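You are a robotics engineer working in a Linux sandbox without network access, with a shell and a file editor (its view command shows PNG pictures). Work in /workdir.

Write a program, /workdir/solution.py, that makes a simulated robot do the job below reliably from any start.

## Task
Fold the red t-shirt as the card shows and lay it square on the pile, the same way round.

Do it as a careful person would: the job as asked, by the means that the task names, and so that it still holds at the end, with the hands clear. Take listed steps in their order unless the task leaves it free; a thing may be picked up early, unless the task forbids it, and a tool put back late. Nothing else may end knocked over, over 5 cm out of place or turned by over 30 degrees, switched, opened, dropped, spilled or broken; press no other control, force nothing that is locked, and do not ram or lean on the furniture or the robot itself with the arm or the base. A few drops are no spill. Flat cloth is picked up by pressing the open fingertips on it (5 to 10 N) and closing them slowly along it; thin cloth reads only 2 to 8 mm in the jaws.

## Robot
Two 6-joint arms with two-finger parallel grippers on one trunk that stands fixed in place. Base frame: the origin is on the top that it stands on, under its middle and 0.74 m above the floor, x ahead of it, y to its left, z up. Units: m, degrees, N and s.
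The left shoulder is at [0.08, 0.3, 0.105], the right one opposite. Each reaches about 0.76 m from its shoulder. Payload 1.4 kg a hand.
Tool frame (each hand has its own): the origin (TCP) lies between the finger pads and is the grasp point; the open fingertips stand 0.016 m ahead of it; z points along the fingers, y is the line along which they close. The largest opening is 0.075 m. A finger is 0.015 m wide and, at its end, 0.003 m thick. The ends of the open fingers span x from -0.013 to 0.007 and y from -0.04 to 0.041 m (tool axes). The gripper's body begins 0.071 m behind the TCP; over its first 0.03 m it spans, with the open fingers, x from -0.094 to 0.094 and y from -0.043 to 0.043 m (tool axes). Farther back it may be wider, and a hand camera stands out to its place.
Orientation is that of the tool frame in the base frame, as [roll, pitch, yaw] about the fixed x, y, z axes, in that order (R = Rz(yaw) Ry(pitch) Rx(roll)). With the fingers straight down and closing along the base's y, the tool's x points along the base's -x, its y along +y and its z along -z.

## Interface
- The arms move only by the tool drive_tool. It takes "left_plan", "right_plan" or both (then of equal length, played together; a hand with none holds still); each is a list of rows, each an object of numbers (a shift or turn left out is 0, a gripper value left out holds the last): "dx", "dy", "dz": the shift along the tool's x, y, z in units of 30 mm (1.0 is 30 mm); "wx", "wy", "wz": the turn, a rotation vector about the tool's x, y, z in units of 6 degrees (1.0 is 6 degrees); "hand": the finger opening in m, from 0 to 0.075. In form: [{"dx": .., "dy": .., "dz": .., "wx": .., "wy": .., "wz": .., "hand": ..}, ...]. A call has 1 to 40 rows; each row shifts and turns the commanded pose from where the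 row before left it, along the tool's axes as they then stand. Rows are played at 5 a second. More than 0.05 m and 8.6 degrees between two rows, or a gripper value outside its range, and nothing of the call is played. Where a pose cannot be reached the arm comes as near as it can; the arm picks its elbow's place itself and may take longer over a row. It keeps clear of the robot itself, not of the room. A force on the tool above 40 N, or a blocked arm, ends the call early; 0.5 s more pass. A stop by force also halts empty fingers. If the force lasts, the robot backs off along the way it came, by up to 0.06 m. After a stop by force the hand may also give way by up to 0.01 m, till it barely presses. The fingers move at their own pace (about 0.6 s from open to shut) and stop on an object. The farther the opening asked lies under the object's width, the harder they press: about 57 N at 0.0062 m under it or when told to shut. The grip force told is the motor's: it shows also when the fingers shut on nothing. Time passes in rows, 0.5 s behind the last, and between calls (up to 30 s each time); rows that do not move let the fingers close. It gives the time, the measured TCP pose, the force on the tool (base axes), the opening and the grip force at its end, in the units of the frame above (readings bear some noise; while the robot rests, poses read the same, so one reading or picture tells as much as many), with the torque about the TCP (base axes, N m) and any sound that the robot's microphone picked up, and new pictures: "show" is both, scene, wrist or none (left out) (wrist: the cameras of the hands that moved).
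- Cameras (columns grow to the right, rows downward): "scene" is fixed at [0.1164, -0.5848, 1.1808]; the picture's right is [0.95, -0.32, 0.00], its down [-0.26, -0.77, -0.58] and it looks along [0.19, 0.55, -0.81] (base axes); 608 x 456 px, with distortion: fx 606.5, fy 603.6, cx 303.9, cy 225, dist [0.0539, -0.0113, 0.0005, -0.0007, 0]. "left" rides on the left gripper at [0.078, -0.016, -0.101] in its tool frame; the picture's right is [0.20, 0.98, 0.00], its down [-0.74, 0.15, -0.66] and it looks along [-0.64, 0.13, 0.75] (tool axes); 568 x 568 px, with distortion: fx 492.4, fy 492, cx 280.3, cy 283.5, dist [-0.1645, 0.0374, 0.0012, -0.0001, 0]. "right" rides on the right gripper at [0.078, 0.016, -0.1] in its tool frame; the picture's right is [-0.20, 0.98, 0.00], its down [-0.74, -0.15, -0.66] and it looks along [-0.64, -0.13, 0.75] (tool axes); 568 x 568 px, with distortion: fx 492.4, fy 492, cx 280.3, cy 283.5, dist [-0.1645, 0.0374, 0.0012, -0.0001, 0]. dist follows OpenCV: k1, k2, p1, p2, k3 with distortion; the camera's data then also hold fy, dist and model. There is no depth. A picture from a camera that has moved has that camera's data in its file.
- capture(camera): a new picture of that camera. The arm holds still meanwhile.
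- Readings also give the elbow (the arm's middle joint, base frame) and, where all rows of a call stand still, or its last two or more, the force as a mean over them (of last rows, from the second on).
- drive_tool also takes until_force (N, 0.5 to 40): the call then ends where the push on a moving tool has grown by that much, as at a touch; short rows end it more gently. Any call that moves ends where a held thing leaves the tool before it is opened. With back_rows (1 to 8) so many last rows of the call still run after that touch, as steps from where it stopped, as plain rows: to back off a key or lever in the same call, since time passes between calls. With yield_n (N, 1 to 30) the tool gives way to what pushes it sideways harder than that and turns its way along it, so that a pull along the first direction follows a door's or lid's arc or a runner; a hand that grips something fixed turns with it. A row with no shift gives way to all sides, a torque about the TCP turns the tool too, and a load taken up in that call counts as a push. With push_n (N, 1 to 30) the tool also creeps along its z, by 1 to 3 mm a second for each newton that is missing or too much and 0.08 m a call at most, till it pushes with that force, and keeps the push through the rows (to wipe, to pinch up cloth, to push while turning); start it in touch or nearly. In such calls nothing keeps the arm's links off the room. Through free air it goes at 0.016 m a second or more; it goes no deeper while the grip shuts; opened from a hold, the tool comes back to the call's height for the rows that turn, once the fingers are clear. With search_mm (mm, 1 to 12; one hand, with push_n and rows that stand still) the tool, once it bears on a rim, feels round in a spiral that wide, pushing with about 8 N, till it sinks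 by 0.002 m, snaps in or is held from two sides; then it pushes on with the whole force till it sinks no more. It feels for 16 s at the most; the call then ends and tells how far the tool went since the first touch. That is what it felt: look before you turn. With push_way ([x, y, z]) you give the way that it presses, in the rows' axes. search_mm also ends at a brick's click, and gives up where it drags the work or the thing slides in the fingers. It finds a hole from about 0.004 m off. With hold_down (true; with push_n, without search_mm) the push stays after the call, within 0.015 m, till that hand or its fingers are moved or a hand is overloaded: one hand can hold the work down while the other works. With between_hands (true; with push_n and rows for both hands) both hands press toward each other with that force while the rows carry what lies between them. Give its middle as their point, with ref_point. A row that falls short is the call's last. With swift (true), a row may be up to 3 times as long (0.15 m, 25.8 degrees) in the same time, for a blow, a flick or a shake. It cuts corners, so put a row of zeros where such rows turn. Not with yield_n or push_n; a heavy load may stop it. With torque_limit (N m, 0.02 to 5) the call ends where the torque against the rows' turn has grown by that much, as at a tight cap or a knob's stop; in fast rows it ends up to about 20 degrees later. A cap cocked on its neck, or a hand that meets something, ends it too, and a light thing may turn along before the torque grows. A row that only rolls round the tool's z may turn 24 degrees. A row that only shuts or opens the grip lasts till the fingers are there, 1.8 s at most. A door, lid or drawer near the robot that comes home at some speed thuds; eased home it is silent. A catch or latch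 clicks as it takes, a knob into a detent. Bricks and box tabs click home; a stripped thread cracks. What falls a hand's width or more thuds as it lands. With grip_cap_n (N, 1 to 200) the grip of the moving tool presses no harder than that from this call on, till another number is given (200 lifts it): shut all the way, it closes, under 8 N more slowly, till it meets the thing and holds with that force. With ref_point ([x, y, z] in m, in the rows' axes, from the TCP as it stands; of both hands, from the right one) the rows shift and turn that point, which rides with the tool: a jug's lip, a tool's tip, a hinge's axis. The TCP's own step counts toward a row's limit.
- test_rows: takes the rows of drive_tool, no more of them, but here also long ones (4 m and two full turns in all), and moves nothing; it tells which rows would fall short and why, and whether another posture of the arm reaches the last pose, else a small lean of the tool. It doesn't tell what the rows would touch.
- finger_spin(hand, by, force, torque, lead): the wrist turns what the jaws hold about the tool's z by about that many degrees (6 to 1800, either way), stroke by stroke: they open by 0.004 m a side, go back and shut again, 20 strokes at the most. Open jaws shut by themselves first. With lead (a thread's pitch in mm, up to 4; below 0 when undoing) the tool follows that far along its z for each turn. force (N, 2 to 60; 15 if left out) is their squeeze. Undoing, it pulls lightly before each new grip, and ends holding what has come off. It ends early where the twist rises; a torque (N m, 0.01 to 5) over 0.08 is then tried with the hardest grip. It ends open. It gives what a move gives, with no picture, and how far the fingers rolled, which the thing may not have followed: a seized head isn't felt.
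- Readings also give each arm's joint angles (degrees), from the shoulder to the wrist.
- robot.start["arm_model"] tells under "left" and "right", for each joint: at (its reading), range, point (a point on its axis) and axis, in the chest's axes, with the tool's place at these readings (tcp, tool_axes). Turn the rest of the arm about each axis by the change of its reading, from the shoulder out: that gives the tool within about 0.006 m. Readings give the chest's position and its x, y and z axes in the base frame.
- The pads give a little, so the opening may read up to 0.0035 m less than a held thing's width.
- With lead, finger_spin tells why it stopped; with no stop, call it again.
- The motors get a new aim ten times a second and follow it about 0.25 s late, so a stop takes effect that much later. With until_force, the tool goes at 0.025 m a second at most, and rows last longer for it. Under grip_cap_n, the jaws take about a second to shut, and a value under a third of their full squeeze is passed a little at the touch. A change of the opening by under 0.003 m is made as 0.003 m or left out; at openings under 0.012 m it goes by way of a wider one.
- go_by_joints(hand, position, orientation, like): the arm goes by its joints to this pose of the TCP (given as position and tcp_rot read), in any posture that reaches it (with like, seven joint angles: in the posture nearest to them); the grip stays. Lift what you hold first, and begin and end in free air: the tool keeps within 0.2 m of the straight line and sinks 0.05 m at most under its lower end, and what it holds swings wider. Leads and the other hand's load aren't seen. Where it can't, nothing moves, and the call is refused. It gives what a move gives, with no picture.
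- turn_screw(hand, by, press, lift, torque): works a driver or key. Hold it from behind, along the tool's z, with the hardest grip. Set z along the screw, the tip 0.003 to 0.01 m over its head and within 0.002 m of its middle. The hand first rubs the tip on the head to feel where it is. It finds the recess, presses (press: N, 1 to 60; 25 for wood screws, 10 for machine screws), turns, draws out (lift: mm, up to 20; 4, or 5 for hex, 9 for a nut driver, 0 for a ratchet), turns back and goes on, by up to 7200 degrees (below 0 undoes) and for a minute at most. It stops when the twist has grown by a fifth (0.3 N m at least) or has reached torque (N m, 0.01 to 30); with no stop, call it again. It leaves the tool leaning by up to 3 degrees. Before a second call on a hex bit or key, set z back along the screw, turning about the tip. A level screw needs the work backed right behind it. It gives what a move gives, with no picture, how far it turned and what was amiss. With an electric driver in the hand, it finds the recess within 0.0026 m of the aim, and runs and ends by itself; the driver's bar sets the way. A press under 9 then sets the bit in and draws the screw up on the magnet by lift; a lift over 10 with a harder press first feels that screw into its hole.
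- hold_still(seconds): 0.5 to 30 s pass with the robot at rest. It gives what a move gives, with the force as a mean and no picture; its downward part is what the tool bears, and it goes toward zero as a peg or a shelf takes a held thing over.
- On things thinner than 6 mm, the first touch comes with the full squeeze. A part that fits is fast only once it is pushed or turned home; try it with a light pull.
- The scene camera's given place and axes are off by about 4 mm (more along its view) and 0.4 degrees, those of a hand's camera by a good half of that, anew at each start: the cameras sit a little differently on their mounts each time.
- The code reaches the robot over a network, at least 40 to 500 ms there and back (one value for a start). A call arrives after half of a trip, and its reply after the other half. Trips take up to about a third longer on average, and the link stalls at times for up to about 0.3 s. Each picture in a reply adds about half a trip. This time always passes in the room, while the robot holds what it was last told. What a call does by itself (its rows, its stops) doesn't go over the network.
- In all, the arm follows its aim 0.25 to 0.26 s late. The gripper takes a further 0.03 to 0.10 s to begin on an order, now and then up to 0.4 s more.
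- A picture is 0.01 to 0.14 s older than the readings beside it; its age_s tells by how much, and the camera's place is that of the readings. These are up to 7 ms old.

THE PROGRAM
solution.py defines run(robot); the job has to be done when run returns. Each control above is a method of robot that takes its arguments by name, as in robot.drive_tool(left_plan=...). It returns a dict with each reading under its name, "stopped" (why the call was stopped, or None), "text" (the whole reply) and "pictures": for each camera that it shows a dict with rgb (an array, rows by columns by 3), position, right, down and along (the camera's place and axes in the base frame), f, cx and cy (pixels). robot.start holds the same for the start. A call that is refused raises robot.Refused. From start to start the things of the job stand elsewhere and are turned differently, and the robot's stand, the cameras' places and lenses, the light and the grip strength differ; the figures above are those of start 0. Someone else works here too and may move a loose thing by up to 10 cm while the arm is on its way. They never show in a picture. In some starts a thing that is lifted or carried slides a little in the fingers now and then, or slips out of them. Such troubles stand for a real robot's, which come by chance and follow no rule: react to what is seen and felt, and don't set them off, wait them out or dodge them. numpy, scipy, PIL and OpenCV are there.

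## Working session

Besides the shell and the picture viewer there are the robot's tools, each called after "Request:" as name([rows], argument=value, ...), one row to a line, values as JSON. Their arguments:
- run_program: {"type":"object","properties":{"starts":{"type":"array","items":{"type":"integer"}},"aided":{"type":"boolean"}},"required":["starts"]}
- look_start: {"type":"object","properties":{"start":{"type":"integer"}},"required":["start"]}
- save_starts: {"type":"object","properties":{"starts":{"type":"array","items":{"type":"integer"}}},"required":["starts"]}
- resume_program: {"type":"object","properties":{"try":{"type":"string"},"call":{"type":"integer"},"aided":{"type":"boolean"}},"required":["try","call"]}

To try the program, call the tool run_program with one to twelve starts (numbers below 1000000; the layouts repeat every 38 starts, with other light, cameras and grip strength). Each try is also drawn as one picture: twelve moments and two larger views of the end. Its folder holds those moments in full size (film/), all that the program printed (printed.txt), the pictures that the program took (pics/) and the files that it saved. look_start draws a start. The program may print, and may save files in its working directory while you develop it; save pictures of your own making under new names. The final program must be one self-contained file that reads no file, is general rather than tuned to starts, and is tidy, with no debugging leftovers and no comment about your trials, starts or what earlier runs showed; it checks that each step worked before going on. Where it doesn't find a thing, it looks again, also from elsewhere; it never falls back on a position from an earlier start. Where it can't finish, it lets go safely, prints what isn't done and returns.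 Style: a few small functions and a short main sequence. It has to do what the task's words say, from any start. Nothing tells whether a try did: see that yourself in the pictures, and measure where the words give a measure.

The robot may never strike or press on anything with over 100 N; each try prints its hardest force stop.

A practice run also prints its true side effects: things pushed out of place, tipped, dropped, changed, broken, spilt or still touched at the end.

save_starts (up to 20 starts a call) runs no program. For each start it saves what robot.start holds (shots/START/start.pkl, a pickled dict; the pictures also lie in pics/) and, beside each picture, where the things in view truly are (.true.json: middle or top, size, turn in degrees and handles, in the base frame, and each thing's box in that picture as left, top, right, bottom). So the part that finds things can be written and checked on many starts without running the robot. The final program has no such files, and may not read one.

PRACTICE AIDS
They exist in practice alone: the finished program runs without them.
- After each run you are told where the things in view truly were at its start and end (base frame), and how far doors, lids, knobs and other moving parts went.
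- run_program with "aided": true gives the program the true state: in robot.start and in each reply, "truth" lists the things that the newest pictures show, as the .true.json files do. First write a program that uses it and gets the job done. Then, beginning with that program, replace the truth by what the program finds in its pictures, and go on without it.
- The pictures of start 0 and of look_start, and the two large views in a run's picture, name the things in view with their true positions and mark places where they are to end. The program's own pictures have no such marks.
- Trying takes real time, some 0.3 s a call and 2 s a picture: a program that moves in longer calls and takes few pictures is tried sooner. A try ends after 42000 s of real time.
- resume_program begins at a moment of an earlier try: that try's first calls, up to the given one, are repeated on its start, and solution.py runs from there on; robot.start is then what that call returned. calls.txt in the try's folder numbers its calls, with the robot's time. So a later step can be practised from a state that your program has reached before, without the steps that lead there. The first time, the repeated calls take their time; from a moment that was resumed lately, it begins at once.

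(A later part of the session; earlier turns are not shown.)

```bash
cd /workdir/dev; wc -l parts/*.py; cat parts/h_job.py
```

```text
  395 parts/a_base.py
  127 parts/b_cal.py
  172 parts/c_see.py
  114 parts/d_room.py
  175 parts/e_plan.py
  331 parts/f_shirt.py
  174 parts/g_moves.py
  259 parts/h_job.py
 1747 total
# ----------------------------------------------------------------------------------------------------- the job

# How a thing is slid: the look for it, the way of the fingertips, their opening and their force.
SLIDE_PACKET = find_packet, plan_slide, 0.075, 5
TOW_PILE = find_pile, plan_tow, 0, 6
PUSH_STACK = find_stack, plan_push, 0.075, 0


def far_corners(room, shirt, held):
    """Two corners of a crumpled shirt that lie far apart, other than its collar and the pair held last."""
    points, outward = shirt.tips()
    if len(points) < 2:
        points, outward = along(shirt.rim, 0.05)
    pairs = np.stack(np.broadcast_arrays(points[:, None], points), 2)
    apart = norm(points[:, None] - points)
    doubt = room.crowding(points[:, None], 0.015) / 30
    if shirt.mask.sum() * CELL ** 2 < 0.05:
        tail = at(depth_in(shirt.depth > 0.05), points).argmin()
        doubt += apart[tail] < 0.05
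    worth = apart - least_strain(pairs[:, :, None]) / 300 - (apart < 0.1)
    if held is not None:
        again = norm(level(points[:, None] - held)).min(1) < 0.07
        worth -= again[:, None] & again
    first = (worth.max(1) - doubt).argmax()
    both = [first, (worth[first] - doubt).argmax()]
    return points[both], outward[both]


def lay_by_corners(arms, room, shirt, held):
    corners, outward = far_corners(room, shirt, held)
    order = left_first(corners[None])
    grips, yaw = (corners - 0.018 * outward)[order], bearing(outward)[order]
    return hang_and_lay(arms, room, shirt, grips, yaw, open_lay(room, grips, yaw), opening=0.045, slack=45, lag=0.025)


def lay_by_hem(arms, room, shirt, hem):
    inward, yaw = toward(hem[2]), hem[2] + 90
    grips = np.array([shirt.edge(point, inward) + 0.012 * inward for point in put(hem, [(0, 0.133), (0, -0.133)])])
    grips = grips[left_first(grips[None])]
    return hang_and_lay(arms, room, shirt, grips, yaw, flat_lay(room, grips, yaw), opening=0.04)


def spread_out(arms, room):
    """Hangs the shirt from far corners until its hem shows, and lays it flat by the hem."""
    held, by_hem = None, 0
    for _ in range(10):
        shirt = survey(arms, room)
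        frame = by_hem and flat_frame(shirt)
        if frame:
            return shirt, *frame
        hem = hem_frame(shirt, 0.11)
        with may_miss(arms):
            by_hem = by_hem + 1 if hem is not None and by_hem < 2 else 0
            held = lay_by_hem(arms, room, shirt, hem) if by_hem else lay_by_corners(arms, room, shirt, held)
    raise Failed("the shirt would not lie flat")


def lay_over(arms, room, shirt, pose, line, side):
    """Hangs the shirt from the line of a side fold and lays it on its other face, with that side folded in."""
    inward = toward(pose[2] + np.array([180, 0]))[::side]
    edge = np.array([shirt.edge(point, way) for point, way in zip(put(pose, line), inward)])
    grips = edge + np.array([[0.02], [HEM_GRIP]])[::side] * inward
    lay = put(room.strips[side][1], laying_sideways(side))
    hang_and_lay(arms, room, shirt, grips, pose[2], lay, opening=(0.036, 0.045)[::side])


@persistent
def turn_flat_shirt(arms, room):
    """Spreads the shirt and turns it over once; returns the side that is folded in and whether it is face down."""
    shirt, pose, hem = spread_out(arms, room)
    side = min(room.strips, key=lambda s: room.strips[s][0] + first_cost(room, put(pose, fold_line(hem, s))))
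    lay_over(arms, room, shirt, pose, fold_line(hem, side), side)
    return side, shows_print(shirt)


def fold_sides(arms, room, side, face_down):
    """Turns the shirt over till it is face down with one side folded in well, then folds in the other side."""
    for _ in range(5):
        shirt = survey(arms, room)
        pose, middle = half_frame(shirt, side)
        face_down = face_down and not shows_print(shirt)
        with may_miss(arms):
            if face_down and abs(middle) < 0.02 and is_even(shirt, pose, side):
                return fold_second_side(arms, room, shirt, pose, side, np.clip(middle, 0, 0.008))
            border = shirt.border(pose, -side, [HEM_GRIP - LENGTH])[0]
            lay_over(arms, room, shirt, pose, fold_line(-LENGTH, side, border, middle), side)
            face_down = not face_down
    raise Failed("the first side would not fold in evenly")


def fold_second_side(arms, room, shirt, pose, side, wider):
    """Folds the hem's corner and the sleeve over; returns the pose of the strip."""
    hem = shirt.extreme(pose, (-1, -side), x=(-1, -0.3)) + vec(0.018)
    cuff = shirt.extreme(pose, (0.3, -side), x=(-0.25, 1)) + vec(-0.018, side * 0.01)
    fold = np.array([vec(0, -side * y) for y in (min(STRIP, -side * hem[1] - 0.058), STRIP + wider)])

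    def land(points):
        return put(pose, local(pose, points) * [1, -1, 1] + 2 * fold + 0.008 * UP)

    fold_over(arms, room, shirt, put(pose, [hem, cuff]), toward(pose[2] + 90 * side), land, 0.1, 0.9)
    return shifted(pose, 0, -side * wider / 2)


@persistent
def fold_hem(arms, room, near):
    """Folds the hem up to the collar; returns the pose of the packet."""
    shirt = survey(arms, room, 0.006)
    xs = np.linspace(0.03 - LENGTH, -0.05, 10)
    left, right = shirt.border(near, 1, xs), shirt.border(near, -1, xs)
    slope, offset = np.polyfit(xs, (left - right) / 2, 1)
    strip = shifted(near, 0, offset, np.degrees(slope))
    if np.abs(local(strip, shirt.rim)[:, 1]).max() > STRIP + 0.022 or (left + right).min() < 2 * STRIP - 0.05:
        raise Failed("the sides are not folded in straight")
    corners = np.array([shirt.extreme(strip, (-1, side)) - vec(0, 0.02 * side) for side in (1, -1)])
    top = shirt.extreme(strip, (1, 0))[0]
    crease = top - PILE_SIZE[0] - 0.018
    land = put(strip, (corners - corners.mean(0)) * [0, 1, 0] + vec(2 * crease - corners[:, 0].mean() - BITE, 0, 0.02))
    fold_over(arms, room, shirt, put(strip, corners), toward(strip[2]), lambda _: land, 0.13, 0.45)
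    return shifted(strip, top - PILE_SIZE[0] / 2)


def bring(arms, room, means, near, goal, within):
    """Slides a thing until it lies within (distance, angle) of the goal; returns its pose."""
    look, plan_way, opening, force = means
    for _ in range(9):
        shape, near, _ = look(arms, room, near)
        if look is not find_packet:
            room.pile = near
        if norm(near[:2] - goal[:2]) < within[0] and abs(wrap(near[2] - goal[2])) < within[1]:
            return near
        path, end = plan_way(room, near, goal)
        if path is None:
            return near
        with may_miss(arms):
            press_on(arms, shape, path, opening, force)
            if look is not find_packet:
                room.home, room.pile = near if room.home is None else room.home, end
            slide(arms, path, force)
            near = end
    raise Failed("a folded shirt would not slide into place")


@persistent
def turn_over(arms, room, near):
    """Lifts the packet by its fold and lays it on the pile, on its other face."""
    room.pile = find_pile(arms, room, room.pile)[1]
    room.keep_off(room.pile)
    shirt, pose, size = find_packet(arms, room, near)
    inward, fold = toward(pose[2]), put(pose, [(-size[0] / 2, y) for y in (FLIP_GRIP, -FLIP_GRIP)])
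    edge = np.array([shirt.edge(point, inward) for point in fold])
    lift = edge + (FLIP_LIFT[..., :1] + PILE_SIZE[0] / 2) * inward + FLIP_LIFT[..., 2:] * UP
    path = plan_flip(room, lift, put(room.pile, FLIP_LAY))
    pinch(arms, shirt, path, 0.05, 8)
    for first, last, speed in ((2, 7, 0.12), (7, 9, 0.1), (9, -2, 0.1)):
        carry(arms, path, first, last, speed)
    let_go(arms, path, 0.025)


def pat_smooth(arms, room, shirt, pose):
    """Pats the shirt on the pile down where it stands up."""
    cells = put(pose, np.stack(np.meshgrid(np.arange(-0.12, 0.12, 0.001), np.arange(-0.1, 0.1, 0.001)), -1))
    heights, sure = relief(shirt.views, cells, PILE_TOP + np.arange(0, 0.06, 0.002))
    heights = cv2.GaussianBlur((heights - PILE_TOP) * (sure > 0.2) * (shirt.inside(cells) > 0.012), (0, 0), 3)
    for _ in range(4):
        if heights.max() < 0.031:
            return
        bump = cells.reshape(-1, 3)[heights.argmax()]
        heights[norm(cells - bump) < 0.04] = 0
        path = plan_either(room, bump + (PILE_TOP + np.array([[0.012], [0.013]])) * UP, np.full(2, pose[2] + 90), 0, 0)
        with may_miss(arms):
            press_on(arms, shirt, path, 0.03, 0)
            arms.go(path.step(0, speed=0.15))
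            arms.park()


def stack(arms, room, packet):
    """Draws the pile within reach of both hands, turns the packet over onto it and pushes it back to its place."""
    room.pile = find_pile(arms, room, room.pile)[1]
    spot, dock = flip_places(room, packet)
    spot = bring(arms, room, SLIDE_PACKET, packet, spot, (0.02, 10))
    room.keep_off(spot)
    bring(arms, room, TOW_PILE, room.pile, dock, (0.035, 180))
    turn_over(arms, room, spot)
    shirt, pose, size = find_stack(arms, room, room.pile)
    if np.abs(size - PILE_SIZE).max() > 0.019 or beyond(pose, size, shirt.rim).max() > 0.016:
        raise Failed("the shirt on the pile is not neat")
    pat_smooth(arms, room, shirt, pose)
    room.keep_off()
    left = local(room.home, bring(arms, room, PUSH_STACK, pose, room.home, (0.015, 12)))
    if norm(left) > 0.045 or abs(wrap(room.pile[2] - room.home[2])) > 28:
        raise Failed("the pile is not back in its place")


def take_off_pile(arms, room):
    """Lays the shirt on the table, if any of it lies on the pile."""
    for _ in range(4):
        room.keep_off(room.pile)
        shirt = find(arms, room, close_views(arms, room, vec(*room.pile[:2], PILE_TOP), 3), is_red, PILE_TOP)
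        depth = np.minimum(shirt.depth, -beyond(room.pile, PILE_SIZE, CELLS))
        if depth.max() < 0.015:
            return
        grip, spot = CELLS[depth >= min(depth.max(), 0.05)], room.open_spot()
        grip = level(grip[norm(grip - spot).argmin()])
        tips = np.array([grip, grip, (grip + spot) / 2, spot, spot]) + np.outer([PILE_TOP, 0.2, 0.33, 0.3, 0.04], UP)
        path = plan_either(room, tips, np.full(5, room.pile[2]), 0, 90)
        with may_miss(arms):
            pinch(arms, shirt, path, 0.045)
            carry(arms, path, 2, -2, 0.15)
            let_go(arms, path, 0.04)
    raise Failed("the shirt would not come off the pile")


def prepare(arms):
    """Calibrates the arms, charts the room, draws the pile aside if it is in the way, and chooses where to work."""
    if arms.room:
        take_off_pile(arms, arms.room)
    arms.park()
    room = arms.room = Room(*calibrate(arms), home=arms.room and arms.room.home)
    room.pile = find_pile(arms, room, room.pile)[1]
    room.keep_off()
    bring(arms, room, TOW_PILE, room.pile, out_of_the_way(room), (0.03, 180))
    room.keep_off(room.pile)
    room.strips = {side: strip_place(room, side) for side in (1, -1)}
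    return room


def fold_and_stack(arms):
    room = prepare(arms)
    side, face_down = turn_flat_shirt(arms, room)
    strip = fold_sides(arms, room, side, face_down)
    packet = fold_hem(arms, room, strip)
    stack(arms, room, packet)


def put_pile_back(arms, room):
    take_off_pile(arms, room)
    room.keep_off()
    bring(arms, room, TOW_PILE, room.pile, room.home, (0.025, 180))


def succeeds(job, arms, *known):
    """Whether a job gets done; where it doesn't, the hands let go."""
    try:
        job(arms, *known)
        return True
    except Failed as trouble:
        print("Letting go:", trouble)
        put_down(arms)
        return False


def run(robot):
    arms = Arms(robot)
    if any(succeeds(fold_and_stack, arms) for _ in range(ATTEMPTS)):
        print("The shirt is folded and lies on the pile.")
        return
    print("Not done: the shirt does not lie neatly folded on the pile.")
    if arms.room and arms.room.home is not None and not succeeds(put_pile_back, arms, arms.room):
        print("Not done: the pile is not back in its place.")
```

```bash
cd /workdir/dev; cat parts/a_base.py
```

```text
"""Fold the red t-shirt as the card shows and lay it square on the pile, the same way round.

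Units are metres and degrees. A pose on the table is (x, y, angle). A shirt's frame has its origin in the middle
of the neck line and its x axis from the hem to the collar; a folded shirt's origin is its middle.
"""
import re
from contextlib import contextmanager, suppress
from dataclasses import dataclass

import cv2
import numpy as np
from scipy import ndimage
from scipy.spatial import cKDTree
from scipy.spatial.transform import Rotation

UP = np.array([0, 0, 1.0])
ATTEMPTS = 6


class Failed(Exception):
    """A step did not leave the shirt as it should."""


class Missed(Failed):
    """A step did not get hold of the shirt, which still lies as it did."""


# ---------------------------------------------------------------------------------------------------- geometry

def vec(x, y=0.0, z=0.0):
    return np.array([x, y, z], float)


def dot(a, b):
    return (a * b).sum(-1)


def norm(v):
    return np.linalg.norm(v, axis=-1)


def unit(v):
    return v / np.maximum(norm(v), 1e-9)[..., None]


def level(v):
    return v * [1, 1, 0]


def wrap(angle):
    return (angle + 180) % 360 - 180


def toward(angle):
    a = np.radians(angle)
    return np.stack([np.cos(a), np.sin(a), np.zeros_like(a)], -1)


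def bearing(v):
    return np.degrees(np.arctan2(v[..., 1], v[..., 0]))


def turn(axis, angle=1.0):
    v = np.asarray(axis) * np.radians(angle)[..., None]
    return Rotation.from_rotvec(v.reshape(-1, 3)).as_matrix().reshape(v.shape[:-1] + (3, 3))


def put(pose, points):
    """Points given in the frame of a pose (or of many poses), in the base frame."""
    p = np.asarray(points, float)
    g = np.reshape(pose, np.shape(pose)[:-1] + (1,) * (p.ndim - 1) + (3,))
    c, s = np.cos(np.radians(g[..., 2])), np.sin(np.radians(g[..., 2]))
    x, y = g[..., 0] + c * p[..., 0] - s * p[..., 1], g[..., 1] + s * p[..., 0] + c * p[..., 1]
    return np.stack([x, y, 0 * x + (p[..., 2] if p.shape[-1] == 3 else 0)], -1)


def local(pose, points):
    """Points of the base frame, in the frame of a pose."""
    return put((0, 0, -pose[2]), points[..., :2] - pose[:2])


def shifted(pose, x, y=0.0, angle=0.0):
    return np.r_[put(pose, (x, y))[:2], wrap(pose[2] + angle)]


def off_line(p, a, b):
    """Distance of p from the segment ab."""
    d = b - a
    return norm(p - a - d * np.clip(dot(p - a, d) / (dot(d, d) + 1e-9), 0, 1)[..., None])


def excess(x, scale):
    """A cost that is nil up to zero and rises steeply past scale."""
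    return (np.maximum(x, 0) / scale) ** 3


def grid(*axes):
    return np.stack(np.meshgrid(*axes), -1).reshape(-1, len(axes)).astype(float)


# -------------------------------------------------------------------------------------------------- kinematics

HANDS = ("left", "right")
SIDE = {"left": 1, "right": -1}
BASE = {hand: vec(0.06, 0.3 * SIDE[hand], 0.105) for hand in HANDS}
UPPER_ARM, FOREARM, CRANK = 0.264, 0.2522, 13.76
LOW, HIGH = np.array([-145, -37, 14, -88, -88, -118.0]), np.array([145, 118, 175, 88, 88, 118.0])
TIP = vec(-0.003, 0, 0.016)
HAND_BALLS = np.array([(0, y, -0.016, 0.015) for y in (-0.025, 0.025)]
                      + [(-0.007, y, -0.056, 0.025) for y in (-0.025, 0.025)]
                      + [(x, y, -0.101, 0.02) for x in (-0.075, -0.027, 0.023, 0.081) for y in (-0.025, 0.025)]
                      + [(0.085, 0, -0.121, 0.03), (-0.041, 0, -0.141, 0.035), (-0.041, 0, -0.181, 0.035)])
RADII = np.array([0.02, 0.02, 0.027, 0.027] + [0.02] * 4 + [0.016] * 4 + [0.025, 0.033, 0.037]
                 + [0.04, 0.035, 0.05, 0.042, 0.04, 0.04, 0.042, 0.056, 0.04, 0.04, 0.042, 0.055, 0.045])


def tool(yaw, tilt=0.0):
    """Orientation with the fingers down, closing across yaw and tilted toward it."""
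    return turn(UP, yaw) @ turn([0, -1, 0], tilt) @ np.diag([-1.0, 1, -1])


def chain(hand, q):
    """Fingertip place, tool axes, and (shoulder, elbow, forearm end, wrist, wrist axis, elbow axis)."""
    out, across = toward(q[..., 0]), toward(q[..., 0] + 90)
    _, lift, bend, pitch, swing, roll = np.moveaxis(np.radians(q), -1, 0)[..., None]

    def link(angle):
        return np.sin(angle) * out + np.cos(angle) * UP

    slope = lift + bend + pitch
    shoulder = BASE[hand] + 0.02 * out
    elbow = shoulder + UPPER_ARM * link(lift)
    end = elbow + FOREARM * link(lift + bend - np.radians(CRANK))
    wrist, normal = end + 0.075 * link(slope), link(slope + np.pi / 2)
    z = np.cos(swing) * link(slope) + np.sin(swing) * across
    x = np.cos(roll) * normal + np.sin(roll) * np.cross(z, normal)
    axes = np.stack([x, np.cross(z, x), z], -1)
    return wrist + 0.181 * z + 0.041 * x, axes, (shoulder, elbow, end, wrist, normal, across)


def joints_for(hand, tip, axes, offset=0.0):
    """Joint angles for a fingertip pose, and their margin to the arm's limits."""
    x, z = axes[..., 0], axes[..., 2]
    wrist = tip - 0.181 * z - 0.041 * x - BASE[hand]
    out, across = toward(bearing(wrist)), toward(bearing(wrist) + 90)
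    slope = (np.arctan2(dot(z, out), z[..., 2]) + 0.4 * np.pi) % (2 * np.pi) - 0.4 * np.pi
    normal = np.cos(slope)[..., None] * out - np.sin(slope)[..., None] * UP
    u, v = dot(wrist, out) - 0.02 - 0.075 * np.sin(slope), wrist[..., 2] - 0.075 * np.cos(slope)
    knee = np.arccos(np.clip((u * u + v * v - UPPER_ARM ** 2 - FOREARM ** 2) / (2 * UPPER_ARM * FOREARM), -1, 1))
    lift = np.arctan2(u, v) - np.arctan2(FOREARM * np.sin(knee), UPPER_ARM + FOREARM * np.cos(knee))
    bend = knee + np.radians(CRANK)
    swing = np.arcsin(np.clip(dot(z, across), -1, 1))
    roll = np.arctan2(dot(np.cross(normal, x), z), dot(normal, x))
    q = np.degrees(np.stack([np.radians(bearing(wrist)), lift, bend, slope - lift - bend, swing, roll], -1))
    margin = np.minimum(q - offset - LOW, HIGH - q + offset).min(-1)
    return q, np.minimum(margin, (UPPER_ARM + FOREARM - np.hypot(u, v)) * 500)


def reach(hand, tip, axes, offset=0.0):
    """Joint angles for a pose, with the tool tilted no more than the arm needs."""
    tilts = np.array(sorted(np.arange(-40, 125.0), key=abs))
    q, margin = joints_for(hand, tip, turn(unit(np.cross(tip - BASE[hand], UP)), tilts) @ axes, offset)
    return q[np.argmax(np.minimum(margin, 4))]


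def balls(hand, q):
    """Centres of the balls (see RADII) that cover the hand and the arm."""
    tip, axes, (shoulder, elbow, end, wrist, normal, _) = chain(hand, q)
    arm = ([wrist - 0.065 * normal, wrist - 0.05 * normal + (end - wrist) * 2 / 3]
           + [end + (elbow - end) * f for f in np.linspace(0, 1, 6)]
           + [shoulder + (elbow - shoulder) * f for f in (0.75, 0.5, 0.25, 0)] + [BASE[hand] - 0.06 * UP + 0 * tip])
    held = tip[..., None, :] + HAND_BALLS[:, :3] @ np.swapaxes(axes, -1, -2)
    return np.concatenate([held, np.stack(arm, -2)], -2).astype(np.float32)


def gap(a, b):
    """Clearance between the balls of the two arms."""
    a, b = a[..., :26, :], b[..., :26, :]
    square = dot(a, a)[..., None] + dot(b, b)[..., None, :] - 2 * a @ np.swapaxes(b, -1, -2)
    return (np.sqrt(np.abs(square)) - RADII[:26, None] - RADII[:26]).min((-1, -2))


def own_gap(b):
    """Clearance of an arm's balls from the trunk, the arms' feet and its own upper arm."""
    x, y, z = b[..., 0], np.abs(b[..., 1]), b[..., 2]
    trunk = np.minimum(np.hypot(x, y) - 0.016, np.sqrt(x * x + y * y + (z - 0.02) ** 2) - 0.066) - RADII
    feet = np.sqrt((x - 0.06) ** 2 + (y - np.clip(y, 0.23, 0.37)) ** 2 + z * z) - 0.056 - RADII
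    arm = norm(b[..., :15, None, :] - b[..., None, -5:, :]) - RADII[:15, None] - RADII[-5:]
    return np.min([trunk.min(-1), feet[..., :15].min(-1), arm.min((-1, -2))], 0)


def levers(hand, q, back=0.0):
    """Each joint's lever for a downward force at the fingertips, or a little back from them."""
    tip, axes, (shoulder, elbow, end, wrist, normal, across) = chain(hand, q)
    pivots = ((shoulder, UP), (shoulder, across), (elbow, across), (end, across), (wrist, -normal), (wrist, axes[:, 2]))
    point = tip + (wrist + 0.06 * axes[:, 2] - tip) * back
    return np.array([dot(np.cross(point - origin, -UP), axis) for origin, axis in pivots])


def sag(hand, q):
    """How far the joints give under the hand's weight, unseen by their motors."""
    return levers(hand, q, 1.0) * [0, 1.8 * np.sin(np.radians(q[0])) ** 2, 0, 3.6, 10.8, 0]


def posed(hand, q, errors):
    """True fingertip pose at the read joint angles q."""
    tip, axes, _ = chain(hand, q + errors[:6] + sag(hand, q))
    return tip + vec(*errors[12:]), axes


# ------------------------------------------------------------------------------------------------------ motion

FRICTION = np.array([0.4, 0.9, 0.6, 0.6, 0.55, 0.45])
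PLAY = np.array([0.14, 0.03, 0.03, 0.05, 0.07, 0.11])
STIFFNESS = np.array([80, 80, 80, 30, 10, 10.0])
PARKED = np.array([0, -35, 110, 75, 0, 0.0])


@dataclass
class Step:
    """goals gives each hand joint angles, a (tip, axes) pair to go to in a line, or None to stay.

    opening is one for all of these hands, or one for each.
    """
    goals: dict
    opening: float = None
    speed: float = 0.25
    spin: float = 80
    rows: int = 0
    press: float = 0


class Arms:
    """Drives both arms to true poses, making up for the joints' friction, give and calibration errors."""

    def __init__(self, robot):
        self.robot, self.reply, self.room, self.adrift = robot, robot.start, None, set()
        self.q, self.sent, self.way, self.push, self.optics = {}, {}, {}, {}, {}
        self.errors = {hand: np.zeros(14) for hand in HANDS}
        for hand in HANDS:
            self.sync(hand)

    def read(self, hand):
        return (np.delete(self.reply[hand + "_joint angles"], 2) - [0, 0, 0, 0, 90, 0]) * signs(hand)

    def sync(self, hand):
        self.q[hand], self.way[hand], self.push[hand] = self.read(hand), np.zeros(6), 0.0
        self.sent[hand] = chain(hand, self.q[hand])[:2]

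    def angles(self, hand):
        return self.read(hand) - PLAY * self.way[hand]

    def pose(self, hand):
        return posed(hand, self.angles(hand), self.errors[hand])

    def span(self):
        return norm(self.pose("left")[0] - self.pose("right")[0])

    def holds(self, hand):
        return 0.001 < self.reply[hand + "_opening"] and self.reply[hand + "_grasp_force"] > 5

    def solve(self, hand, tip, axes):
        q = reach(hand, tip - vec(*self.errors[hand][12:]), axes, self.errors[hand][:6])
        return q - self.errors[hand][:6] - sag(hand, q)

    def path(self, hand, goal):
        """Joint angles as a function of the share of the way to the goal."""
        q = self.q[hand]
        if not isinstance(goal, tuple):
            return lambda share: q + (np.clip(goal, LOW + 1, HIGH - 1) - q) * share
        tip, axes = posed(hand, q, self.errors[hand])
        end = posed(hand, self.solve(hand, *goal), self.errors[hand])[1]
        swing = Rotation.from_matrix(end @ axes.T).as_rotvec(degrees=True)
        return lambda share: self.solve(hand, tip + (goal[0] - tip) * share, turn(swing, share) @ axes)

    def command(self, hand, q):
        """The pose to command so that the joints come to rest at q."""
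        give = np.degrees(self.push[hand] * levers(hand, q) / STIFFNESS)
        return chain(hand, q + FRICTION * self.way[hand] + give)[:2]

    def aims(self, step, hands):
        """Yields, row by row, the pose and the opening that each hand is told during a step."""
        paths = {hand: self.path(hand, goal) for hand, goal in step.goals.items() if goal is not None}
        count = max([step.rows or rows_needed(hand, path, step) for hand, path in paths.items()], default=1)
        openings = dict(zip(step.goals, np.broadcast_to(step.opening, len(step.goals))))
        for i in range(count):
            for hand, path in paths.items():
                q = path((i + 1) / count)
                self.way[hand] = np.clip(self.way[hand] + (q - self.q[hand]) / 0.7, -1, 1)
                self.push[hand] += (step.press - self.push[hand]) / (count - i)
                self.q[hand] = q
            yield {hand: (*self.command(hand, self.q[hand]), openings.pop(hand, None)) for hand in hands}

    def give_up(self, trouble):
        for hand in HANDS:
            self.sync(hand)
        self.adrift = set(HANDS)
        raise Failed(trouble)

    def play(self, aims, show):
        """Plays aims in one call, which a row that falls short ends; returns how many were played."""
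        plans = {hand + "_plan": rows_for(self.sent[hand], [aim[hand] for aim in aims]) for hand in aims[0]}
        swift = any(too_long(row) for rows in plans.values() for row in rows)
        try:
            self.reply = self.robot.drive_tool(**plans, swift=swift, show=show)
        except self.robot.Refused as refusal:
            self.give_up(str(refusal))
        if self.reply["stopped"]:
            self.give_up(self.reply["stopped"])
        short = dict(re.findall(r"(left|right) hand out of reach.*?row (\d+)", self.reply["text"]))
        played = min(map(int, short.values()), default=len(aims))
        for hand, aim in aims[played - 1].items():
            self.sent[hand] = self.command(hand, self.read(hand)) if hand in short else aim[:2]
        self.adrift.update(short)
        return played

    def go(self, *steps, show="none"):
        """Plays the steps; raises Failed if the arms did not get to their end."""
        hands = [hand for hand in HANDS if any(hand in step.goals for step in steps)]
        aims = [aim for step in steps for aim in self.aims(step, hands)]
        while aims:
            aims = aims[self.play(aims[:40], show):]
        if any(norm(chain(hand, self.q[hand])[0] - self.sent[hand][0]) > 0.05 for hand in self.adrift):
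            self.give_up("a pose was out of reach")

    def anchor(self, hand):
        """Sets the hand's command anew, as rows only shift it."""
        tip, axes = self.sent[hand]
        like = np.insert(self.q[hand] * signs(hand) + [0, 0, 0, 0, 90, 0], 2, 0)
        with suppress(self.robot.Refused):
            self.reply = self.robot.go_by_joints(
                hand=hand, position=(tip - axes @ TIP).tolist(), like=like.tolist(),
                orientation=Rotation.from_matrix(axes).as_euler("xyz", degrees=True).tolist())
            self.adrift.remove(hand)

    def travel(self, goals, opening=None, show="none"):
        """Goes to joint angles, round the things of the room once that is known."""
        vias = [detours(self.room, self.q, goals)] if self.room else []
        self.go(*[Step(stage, opening) for stage in vias + [goals]], show=show)

    def park(self, hands=HANDS):
        self.travel(dict.fromkeys(hands, PARKED), 0.075)
        for hand in sorted(self.adrift.intersection(hands)):
            self.anchor(hand)

    def view(self, hand):
        """The hand's newest picture with the camera's true place."""
        picture = self.reply["pictures"][hand]
        tip, axes = chain(hand, self.read(hand))[:2]
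        camera = np.array([picture["right"], picture["down"], picture["along"]]).T
        return self.placed({**picture, "hand": hand, "q": self.angles(hand),
                            "mount": (axes.T @ (picture["position"] - tip), axes.T @ camera)})

    def placed(self, view):
        eye, axes = camera_pose(view, self.errors[view["hand"]])
        return {**view, "eye": eye, "axes": axes, **self.optics.get(view["hand"], {})}

    def tour(self, hand, postures):
        """Takes a picture at each posture and parks the arm again."""
        views = []
        for q in postures:
            self.travel({hand: q}, show="wrist")
            views.append(self.view(hand))
        self.park([hand])
        return views


def signs(hand):
    return np.array([-SIDE[hand], 1, 1, 1, SIDE[hand], -SIDE[hand]])


def rows_for(start, aims):
    """The rows of drive_tool that take a hand's command from its start through the aims."""
    rows = []
    for (tip, axes, *_), (new_tip, new_axes, opening) in zip([start] + aims, aims):
        shift = axes.T @ (new_tip - new_axes @ TIP - tip) + TIP
        numbers = np.r_[shift / 0.03, Rotation.from_matrix(axes.T @ new_axes).as_rotvec(degrees=True) / 6]
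        rows.append(dict(zip(("dx", "dy", "dz", "wx", "wy", "wz"), numbers.tolist())))
        if opening is not None:
            rows[-1]["hand"] = float(opening)
    return rows


def rows_needed(hand, path, step):
    tips, axes, _ = chain(hand, np.array([path(share) for share in np.linspace(0, 1, 7)]))
    turns = np.degrees(Rotation.from_matrix(np.swapaxes(axes[:-1], 1, 2) @ axes[1:]).magnitude())
    seconds = 6 * max(norm(np.diff(tips, axis=0)).max() / step.speed, turns.max() / step.spin)
    return max(1, int(np.ceil(5 * seconds - 1e-6)))


def too_long(row):
    """Whether a row needs drive_tool's swift mode."""
    return bool(norm([row["dx"], row["dy"], row["dz"]]) > 1.65 or norm([row["wx"], row["wy"], row["wz"]]) > 1.41)
```

```bash
cd /workdir/dev; cat parts/d_room.py parts/e_plan.py
```

```text
# -------------------------------------------------------------------------------------------------------- room

PILE_SIZE, PILE_TOP, LOW_THING, CARD_HEIGHT = (0.22, 0.18), 0.042, 0.09, 0.27
PILE_OUTLINE = [(-0.104, 0.081), (-0.104, -0.081), (0.09, -0.087), (0.104, -0.05), (0.095, -0.025), (0.092, 0),
                (0.095, 0.025), (0.104, 0.05), (0.09, 0.087), (-0.104, 0.081)]


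def cloud(views, pairs):
    """The places in space of the matched spots."""
    points = []
    for i, j, a, b in pairs:
        a, b, base = unit(a @ views[i]["axes"].T), unit(b @ views[j]["axes"].T), views[j]["eye"] - views[i]["eye"]
        normal = np.cross(a, b)
        sine = norm(normal) + 1e-9
        far_a, far_b = [dot(np.cross(base, ray), normal) / sine ** 2 for ray in (b, a)]
        good = (np.abs(normal @ base) < 0.004 * far_a * sine) & (sine > 0.08) & (far_a > 0.1) & (far_b > 0.1)
        points.append(views[i]["eye"] + a[good] * far_a[good, None])
    points = np.concatenate(points)
    return points[cKDTree(points).query_ball_point(points, 0.025, return_length=True) > 7]


def table_test(views, shirt):
    """A test for the colour that the table has round the shirt, in each hand's camera."""
    ring, colour = (-0.07 < shirt.depth) & (shirt.depth < -0.03), {}
    for hand in HANDS:
        charts = [from_above(view, np.dstack([*tints(view, 2), view["unhidden"] & ~is_red(view)]), 0)[ring]
                  for view in views if view["hand"] == hand]
        colour[hand] = np.median(np.concatenate([chart[chart[:, 3] > 0.99, :3] for chart in charts]), 0)

    def is_table(view):
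        red, blue, green = [tint - usual for tint, usual in zip(tints(view, 2), colour[view["hand"]])]
        return (np.abs(red) < 0.15) & (np.abs(blue) < 0.25) & (green > -1.0)

    return is_table


def card_heights(points):
    """A chart of the standing card, a tent whose front is the steep plane that most points lie on."""
    points = points[points[:, 2] < CARD_HEIGHT]
    if len(points) < 50:
        return np.zeros(CELLS.shape[:2])
    a, b, c = points[np.random.default_rng(0).integers(len(points), size=(3, 300))]
    normals = unit(np.cross(b - a, c - a))
    on = (np.abs(normals @ points.T - dot(normals, a)[:, None]) < 0.008) & (np.abs(np.abs(normals[:, 2:]) - 0.35) < 0.2)
    front = points[on[on.sum(1).argmax()]]
    if len(front) < 50:
        return np.zeros(CELLS.shape[:2])
    normal = np.linalg.svd(front - front.mean(0), full_matrices=False)[2][-1]
    normal *= np.sign(normal[2])
    run = normal[2] / norm(normal[:2])
    foot = np.r_[(front.mean(0) + unit(level(normal)) * run * front[:, 2].mean())[:2], bearing(-normal)]
    left, right = np.percentile(local(foot, front)[:, 1], [0.5, 99.5]) + [-0.035, 0.035]
    x, y, _ = np.moveaxis(local(foot, CELLS), -1, 0)
    heights = np.clip(CARD_HEIGHT - (np.abs(x - CARD_HEIGHT * run) - 0.01) / run, 0, CARD_HEIGHT)
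    return heights * ((left < y) & (y < right))


class Room:
    """Charts of the distance to anything but free table (clear), to the card, and to what stands there (space).

    pile is the pile's pose as last known; home is where it belongs, once it has been slid away from there.
    """

    def __init__(self, views, pairs, home):
        shirt, blue = Shape(views, is_red, 0.01, doubt=0.2), Shape(views, is_blue, 0.02, doubt=1)
        yes, no = votes(views, table_test(views, shirt), 0)
        points = cloud(views, pairs)
        card = card_heights(points[(points[:, 2] > 0.01) & (at(shirt.depth, points) < -0.03)])
        x, y = CELLS[..., 0], np.abs(CELLS[..., 1])
        robot = (np.hypot(x, y) < 0.05) | ((x < 0.1) & (np.abs(y - 0.3) < 0.1))
        free = ((yes > no + 0.5) | (np.maximum(shirt.depth, blue.depth) > -0.03)) & (card == 0) & ~robot
        self.free = largest(depth_in(depth_in(free) > 0.02) > -0.02, shirt.mask + 1e-6)
        hull = cv2.convexHull(cv2.findNonZero(self.free.astype(np.uint8)))
        table = cv2.fillPoly(np.zeros(x.shape, np.uint8), [hull], 1) > 0
        things = table & ~self.free & (no > 1) & (depth_in(robot) < -0.03) & (depth_in(card > 0) < -0.02)
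        self.fixed = np.maximum(card, LOW_THING * (things & (blue.depth < -0.06)))
        self.from_card = -depth_in(card > 0) if card.any() else np.ones(x.shape)
        self.pile, self.home = np.r_[blue.centre[:2], 0], home
        self.keep_off(self.pile)

    def keep_off(self, *poses):
        """Charts folded shirts at these poses."""
        under = np.zeros(self.free.shape, bool)
        for pose in poses:
            under |= beyond(pose, PILE_SIZE, CELLS) < 0.015
        height = np.maximum(self.fixed, PILE_TOP * under)[::5, ::5, None]
        self.space = ndimage.distance_transform_edt(height <= 5 * CELL * np.arange(45), 5 * CELL)
        self.clear = depth_in(self.free & ~under)

    def crowding(self, points, margin):
        """Cost of points that have less than margin of free table round them, summed over the last axis."""
        return ((np.clip(margin - at(self.clear, points), 0, 0.12) / 0.025) ** 2).sum(-1)

    def distance(self, points):
        """How far points in space are from what stands on the table."""
        cells = np.rint((points * [-1, -1, 1] + [CORNER, CORNER, 0]) / (5 * CELL)).astype(int)
        return self.space[tuple(np.moveaxis(np.clip(cells, 0, np.array(self.space.shape) - 1), -1, 0))]

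    def brushing(self, tips):
        """Cost of fingertips coming near a thing, or of the cloth that hangs from them passing near the card."""
        cost = excess(0.085 - at(self.from_card, tips), 0.03) + excess(0.06 - self.distance(tips), 0.015)
        return np.minimum(cost, 60)

    def open_spot(self):
        """The roomiest place on the table that lies well within reach."""
        spots = grid(np.arange(0.2, 0.42, 0.01), np.arange(-0.2, 0.2, 0.01), [0])
        return spots[at(self.clear, spots).argmax()]

    def clearance(self, centres):
        """How far the balls of a hand, without its fingers, and of its arm stay from the table and what is on it."""
        centres = centres[..., 4:24, :]
        return (np.minimum(self.distance(centres), centres[..., 2]) - RADII[4:24]).min(-1)


# ---------------------------------------------------------------------------------------------------- planning

HOVER = 0.09
DETOURS = grid([0.2, 0.5, 0.8], [0, -25, 25], [0, -20], [0, -20, 20], [0, -30], [0], [0])
LEANS = grid(np.arange(-40, 100, 8), np.arange(-36, 37, 12))


@dataclass
class Path:
    """Tips and axes of the hands: above the cloth, on it, along their way, and twice on leaving it."""
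    hands: tuple
    tips: np.ndarray
    axes: np.ndarray
    spins: list
    cost: np.ndarray

    def step(self, k, shift=0.0, width=None, **options):
        tips = narrowed(self.tips[k], width) if width else self.tips[k]
        return Step(dict(zip(self.hands, zip(tips + shift, self.axes[k]))), **options)

    def steps(self, first, last, speed, spin=60, press=0):
        return [self.step(k, speed=speed, spin=spin, press=press) for k in range(len(self.tips))[first:last]]


def narrowed(pairs, width):
    middle = pairs.mean(-2, keepdims=True)
    return middle + unit(pairs - middle) * width / 2


def heading(pairs):
    """For each of a row of pairs of points, the direction from the second to the first."""
    return np.unwrap(bearing(pairs[:, 0] - pairs[:, 1]), period=360)[:, None]


def nearer_hand(point):
    return "left" if point[1] > 0 else "right"


def stretch(hand, points):
    """Rough cost of a hand being too far out, too near its foot or behind the trunk."""
    foot, flat, z = BASE[hand][:2], points[..., :2], np.minimum(points[..., 2], 0.2)
    return (excess(norm(flat - foot) - 0.45 - z / 2, 0.075) + excess(0.2 + z / 4 - norm(flat - foot), 0.03)
            + excess(0.16 - off_line(np.zeros(2), foot, flat), 0.03))


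def strain(pairs):
    """Rough cost of the worst of a row of (left, right) places of the hands."""
    left, right, a, b = level(pairs[..., 0, :]), level(pairs[..., 1, :]), level(BASE["left"]), level(BASE["right"])

    def parts(p, q, r, s):
        return np.cross(q - p, r - p)[..., 2] * np.cross(q - p, s - p)[..., 2] < 0

    apart = np.minimum(off_line(left, b, right), off_line(right, a, left))
    return (stretch("left", pairs[..., 0, :]) + stretch("right", pairs[..., 1, :])
            + excess(np.minimum(0.22, norm(left - right)) - apart, 0.035)
            + 50 * (parts(a, left, b, right) & parts(b, right, a, left))).max(-1)


def least_strain(pairs):
    return np.minimum(strain(pairs), strain(pairs[..., ::-1, :]))


def left_first(pairs):
    """The slice that gives each hand the points of a row of pairs that suit it."""
    return slice(None, None, 1 if strain(pairs) < strain(pairs[:, ::-1]) else -1)


def risk(room, centres):
    """Cost of an arm's balls being near the robot or the room."""
    return excess(0.035 - own_gap(centres), 0.009) + np.minimum(excess(0.04 - room.clearance(centres), 0.014), 80)


def rated(room, hand, tips, axes):
    """Joint angles, balls and cost of poses."""
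    q, margin = joints_for(hand, tips, axes)
    centres = balls(hand, q)
    return q, centres, excess(12 - margin, 5) + risk(room, centres)


def postures(room, hand, tips, yaw, wish, spins):
    """Axes, balls, cost and roll for each spin of the fingers, each point of a path and each lean of the hand."""
    out = np.unwrap(bearing(tips - BASE[hand]), period=360)
    wanted = np.unwrap(yaw, period=360) - out
    wanted = wrap(wanted[1] + spins[:, None]) + wanted - wanted[1]
    roll = np.clip(wanted, -105, 105)
    leans = toward(out - 90)[:, None] * LEANS[:, :1] + toward(out)[:, None] * LEANS[:, 1:]
    axes = turn(leans) @ tool(out + roll)[:, :, None]
    axes[:, 1] = tool(yaw[1] + spins[:, None], np.linspace(-44, 44, len(LEANS)))
    q, centres, cost = rated(room, hand, tips[:, None], axes)
    care = np.where(tips[:, 2] < 0.1, 4, 0.5) + 8 * (np.arange(len(tips)) == 1)
    cost += (1 - dot(axes[..., 2], wish[:, None])) * care[:, None]
    cost += 300 * axes[..., 2, 1] ** 2 * (tips[:, 2:] == tips[1, 2])
    cost += ((wanted - roll) ** 2 * care / 4000 + (wrap(2 * spins[:, None]) / 60) ** 2 / len(tips))[..., None]
    return axes, centres, cost, q[..., 5]


def smoothest(axes, cost, roll):
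    """Indices of the spin and of the leans that make the cheapest smooth path."""
    fingers, total, back = axes[..., 2], cost[:, 0], []
    for k in range(1, cost.shape[1]):
        bend = np.abs(1 - fingers[:, k] @ np.swapaxes(fingers[:, k - 1], 1, 2))
        flips = np.abs(roll[:, k, :, None] - roll[:, k - 1, None]) > 120
        ways = total[:, None] + (120 if k == 1 else 20) * bend ** 1.5 + 100 * flips
        back.append(ways.argmin(-1))
        total = ways.min(-1) + cost[:, k]
    spin, *leans = np.unravel_index(total.argmin(), total.shape)
    for best in back[::-1]:
        leans.insert(0, best[spin, leans[0]])
    return spin, np.arange(len(leans)), leans


def clash(a, b):
    return excess(0.035 - gap(a, b), 0.011)


def plan(room, hands, tips, yaw, lean=0.45, slack=15, spins=None):
    """Finds the hands' orientations along tips (point, hand), which begin on the cloth and end where it is let go.

    The fingers close across yaw, give or take slack. At the end they point back by lean toward where they came
    from; with a lean below zero they point ahead all the way.
    """
    back = lean * unit(level(tips[-1] - tips[-2]))
    out = tips[-1] + 0.03 * unit(UP + back) + 0.006 * unit(back)
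    yaw = np.pad(yaw + 0 * tips[..., 0], ((1, 2), (0, 0)), "edge")
    tips = np.r_[[tips[0] + HOVER * UP], tips, [out, out + 0.07 * UP]]
    inward = level(tips[:, ::-1] - tips)
    wish = unit(inward) * np.clip((0.24 - norm(inward)) * 3.5, 0, 0.45)[..., None] - UP
    wish[-4 if lean > 0 else 0:-1] -= back
    spins = spins or [grid(np.arange(-slack, slack + 1, 15), [0, 180]).sum(1)] * len(hands)
    axes, centres, cost, roll = zip(*[postures(room, hand, tips[:, i], yaw[:, i], unit(wish[:, i]), spins[i])
                                      for i, hand in enumerate(hands)])
    picks, meeting = list(map(smoothest, axes, cost, roll)), 0
    for i in (0, 1, 0) * (len(hands) - 1):
        other = centres[1 - i][picks[1 - i]]
        if clash(centres[i][picks[i]], other).sum() > 0.1:
            picks[i] = smoothest(axes[i], cost[i] + clash(centres[i], other[:, None]), roll[i])
        meeting = clash(centres[i][picks[i]], other)
    total = meeting + room.brushing(tips).sum(1) + sum(c[pick] for c, pick in zip(cost, picks))
    return Path(hands, tips, np.stack([a[pick] for a, pick in zip(axes, picks)], 1),
                [s[[pick[0]]] for s, pick in zip(spins, picks)], total)


def detours(room, starts, goals):
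    """For both hands, joint angles to pass on the way to their goals, so as to keep off the room and each other."""
    vias, centres, cost, share = [], [], [], np.linspace(0, 1, 6)[1:, None]
    for hand in HANDS:
        start, goal = starts[hand], goals.get(hand, starts[hand])
        options = DETOURS if hand in goals else DETOURS[:1]
        via = np.clip(start + (goal - start) * options[:, :1] + options[:, 1:], LOW + 1, HIGH - 1)[:, None]
        centres.append(balls(hand, np.concatenate([start + (via - start) * share, via + (goal - via) * share], 1)))
        cost.append((risk(room, centres[-1]) + excess(0.12 - centres[-1][..., :2, 2].min(-1), 0.02)).sum(1)
                    + norm(options[:, 1:]) / 10 + np.abs(options[:, 0] - 0.5))
        vias.append(via[:, 0])
    left, right = [np.argsort(c)[:20] for c in cost]
    total = cost[0][left, None] + cost[1][right] + clash(centres[0][left, None], centres[1][right]).sum(-1)
    i, j = np.unravel_index(total.argmin(), total.shape)
    return {hand: via for hand, via in zip(HANDS, (vias[0][left[i]], vias[1][right[j]])) if hand in goals}


def view_postures(room, hand, target, count):
    """Joint angles from which a hand's camera looks down on the target from different sides."""
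    slant, side, spin, far = grid(np.arange(0, 57, 8), np.arange(0, 360, 30), np.arange(0, 360, 15), [0.35, 0.4]).T
    mount, ray = vec(0.081, -0.016 * SIDE[hand], -0.117), unit(vec(-0.45, 0.1 * SIDE[hand], 0.88))
    axes = turn(toward(side), slant) @ tool(spin) @ turn(unit(np.cross(ray, UP)), np.degrees(np.arccos(ray[2])))
    eyes = target - far[:, None] * (axes @ ray)
    tips = eyes - axes @ mount
    q, _, cost = rated(room, hand, tips, axes)
    cost += slant / 10 + 15 * (0.4 - far) + excess(0.16 - tips[:, 2], 0.02)
    chosen = []
    for _ in range(count):
        chosen.append(cost.argmin())
        cost += 4 * np.exp(-(norm(eyes - eyes[chosen[-1]]) / 0.12) ** 2)
    return q[chosen]
```

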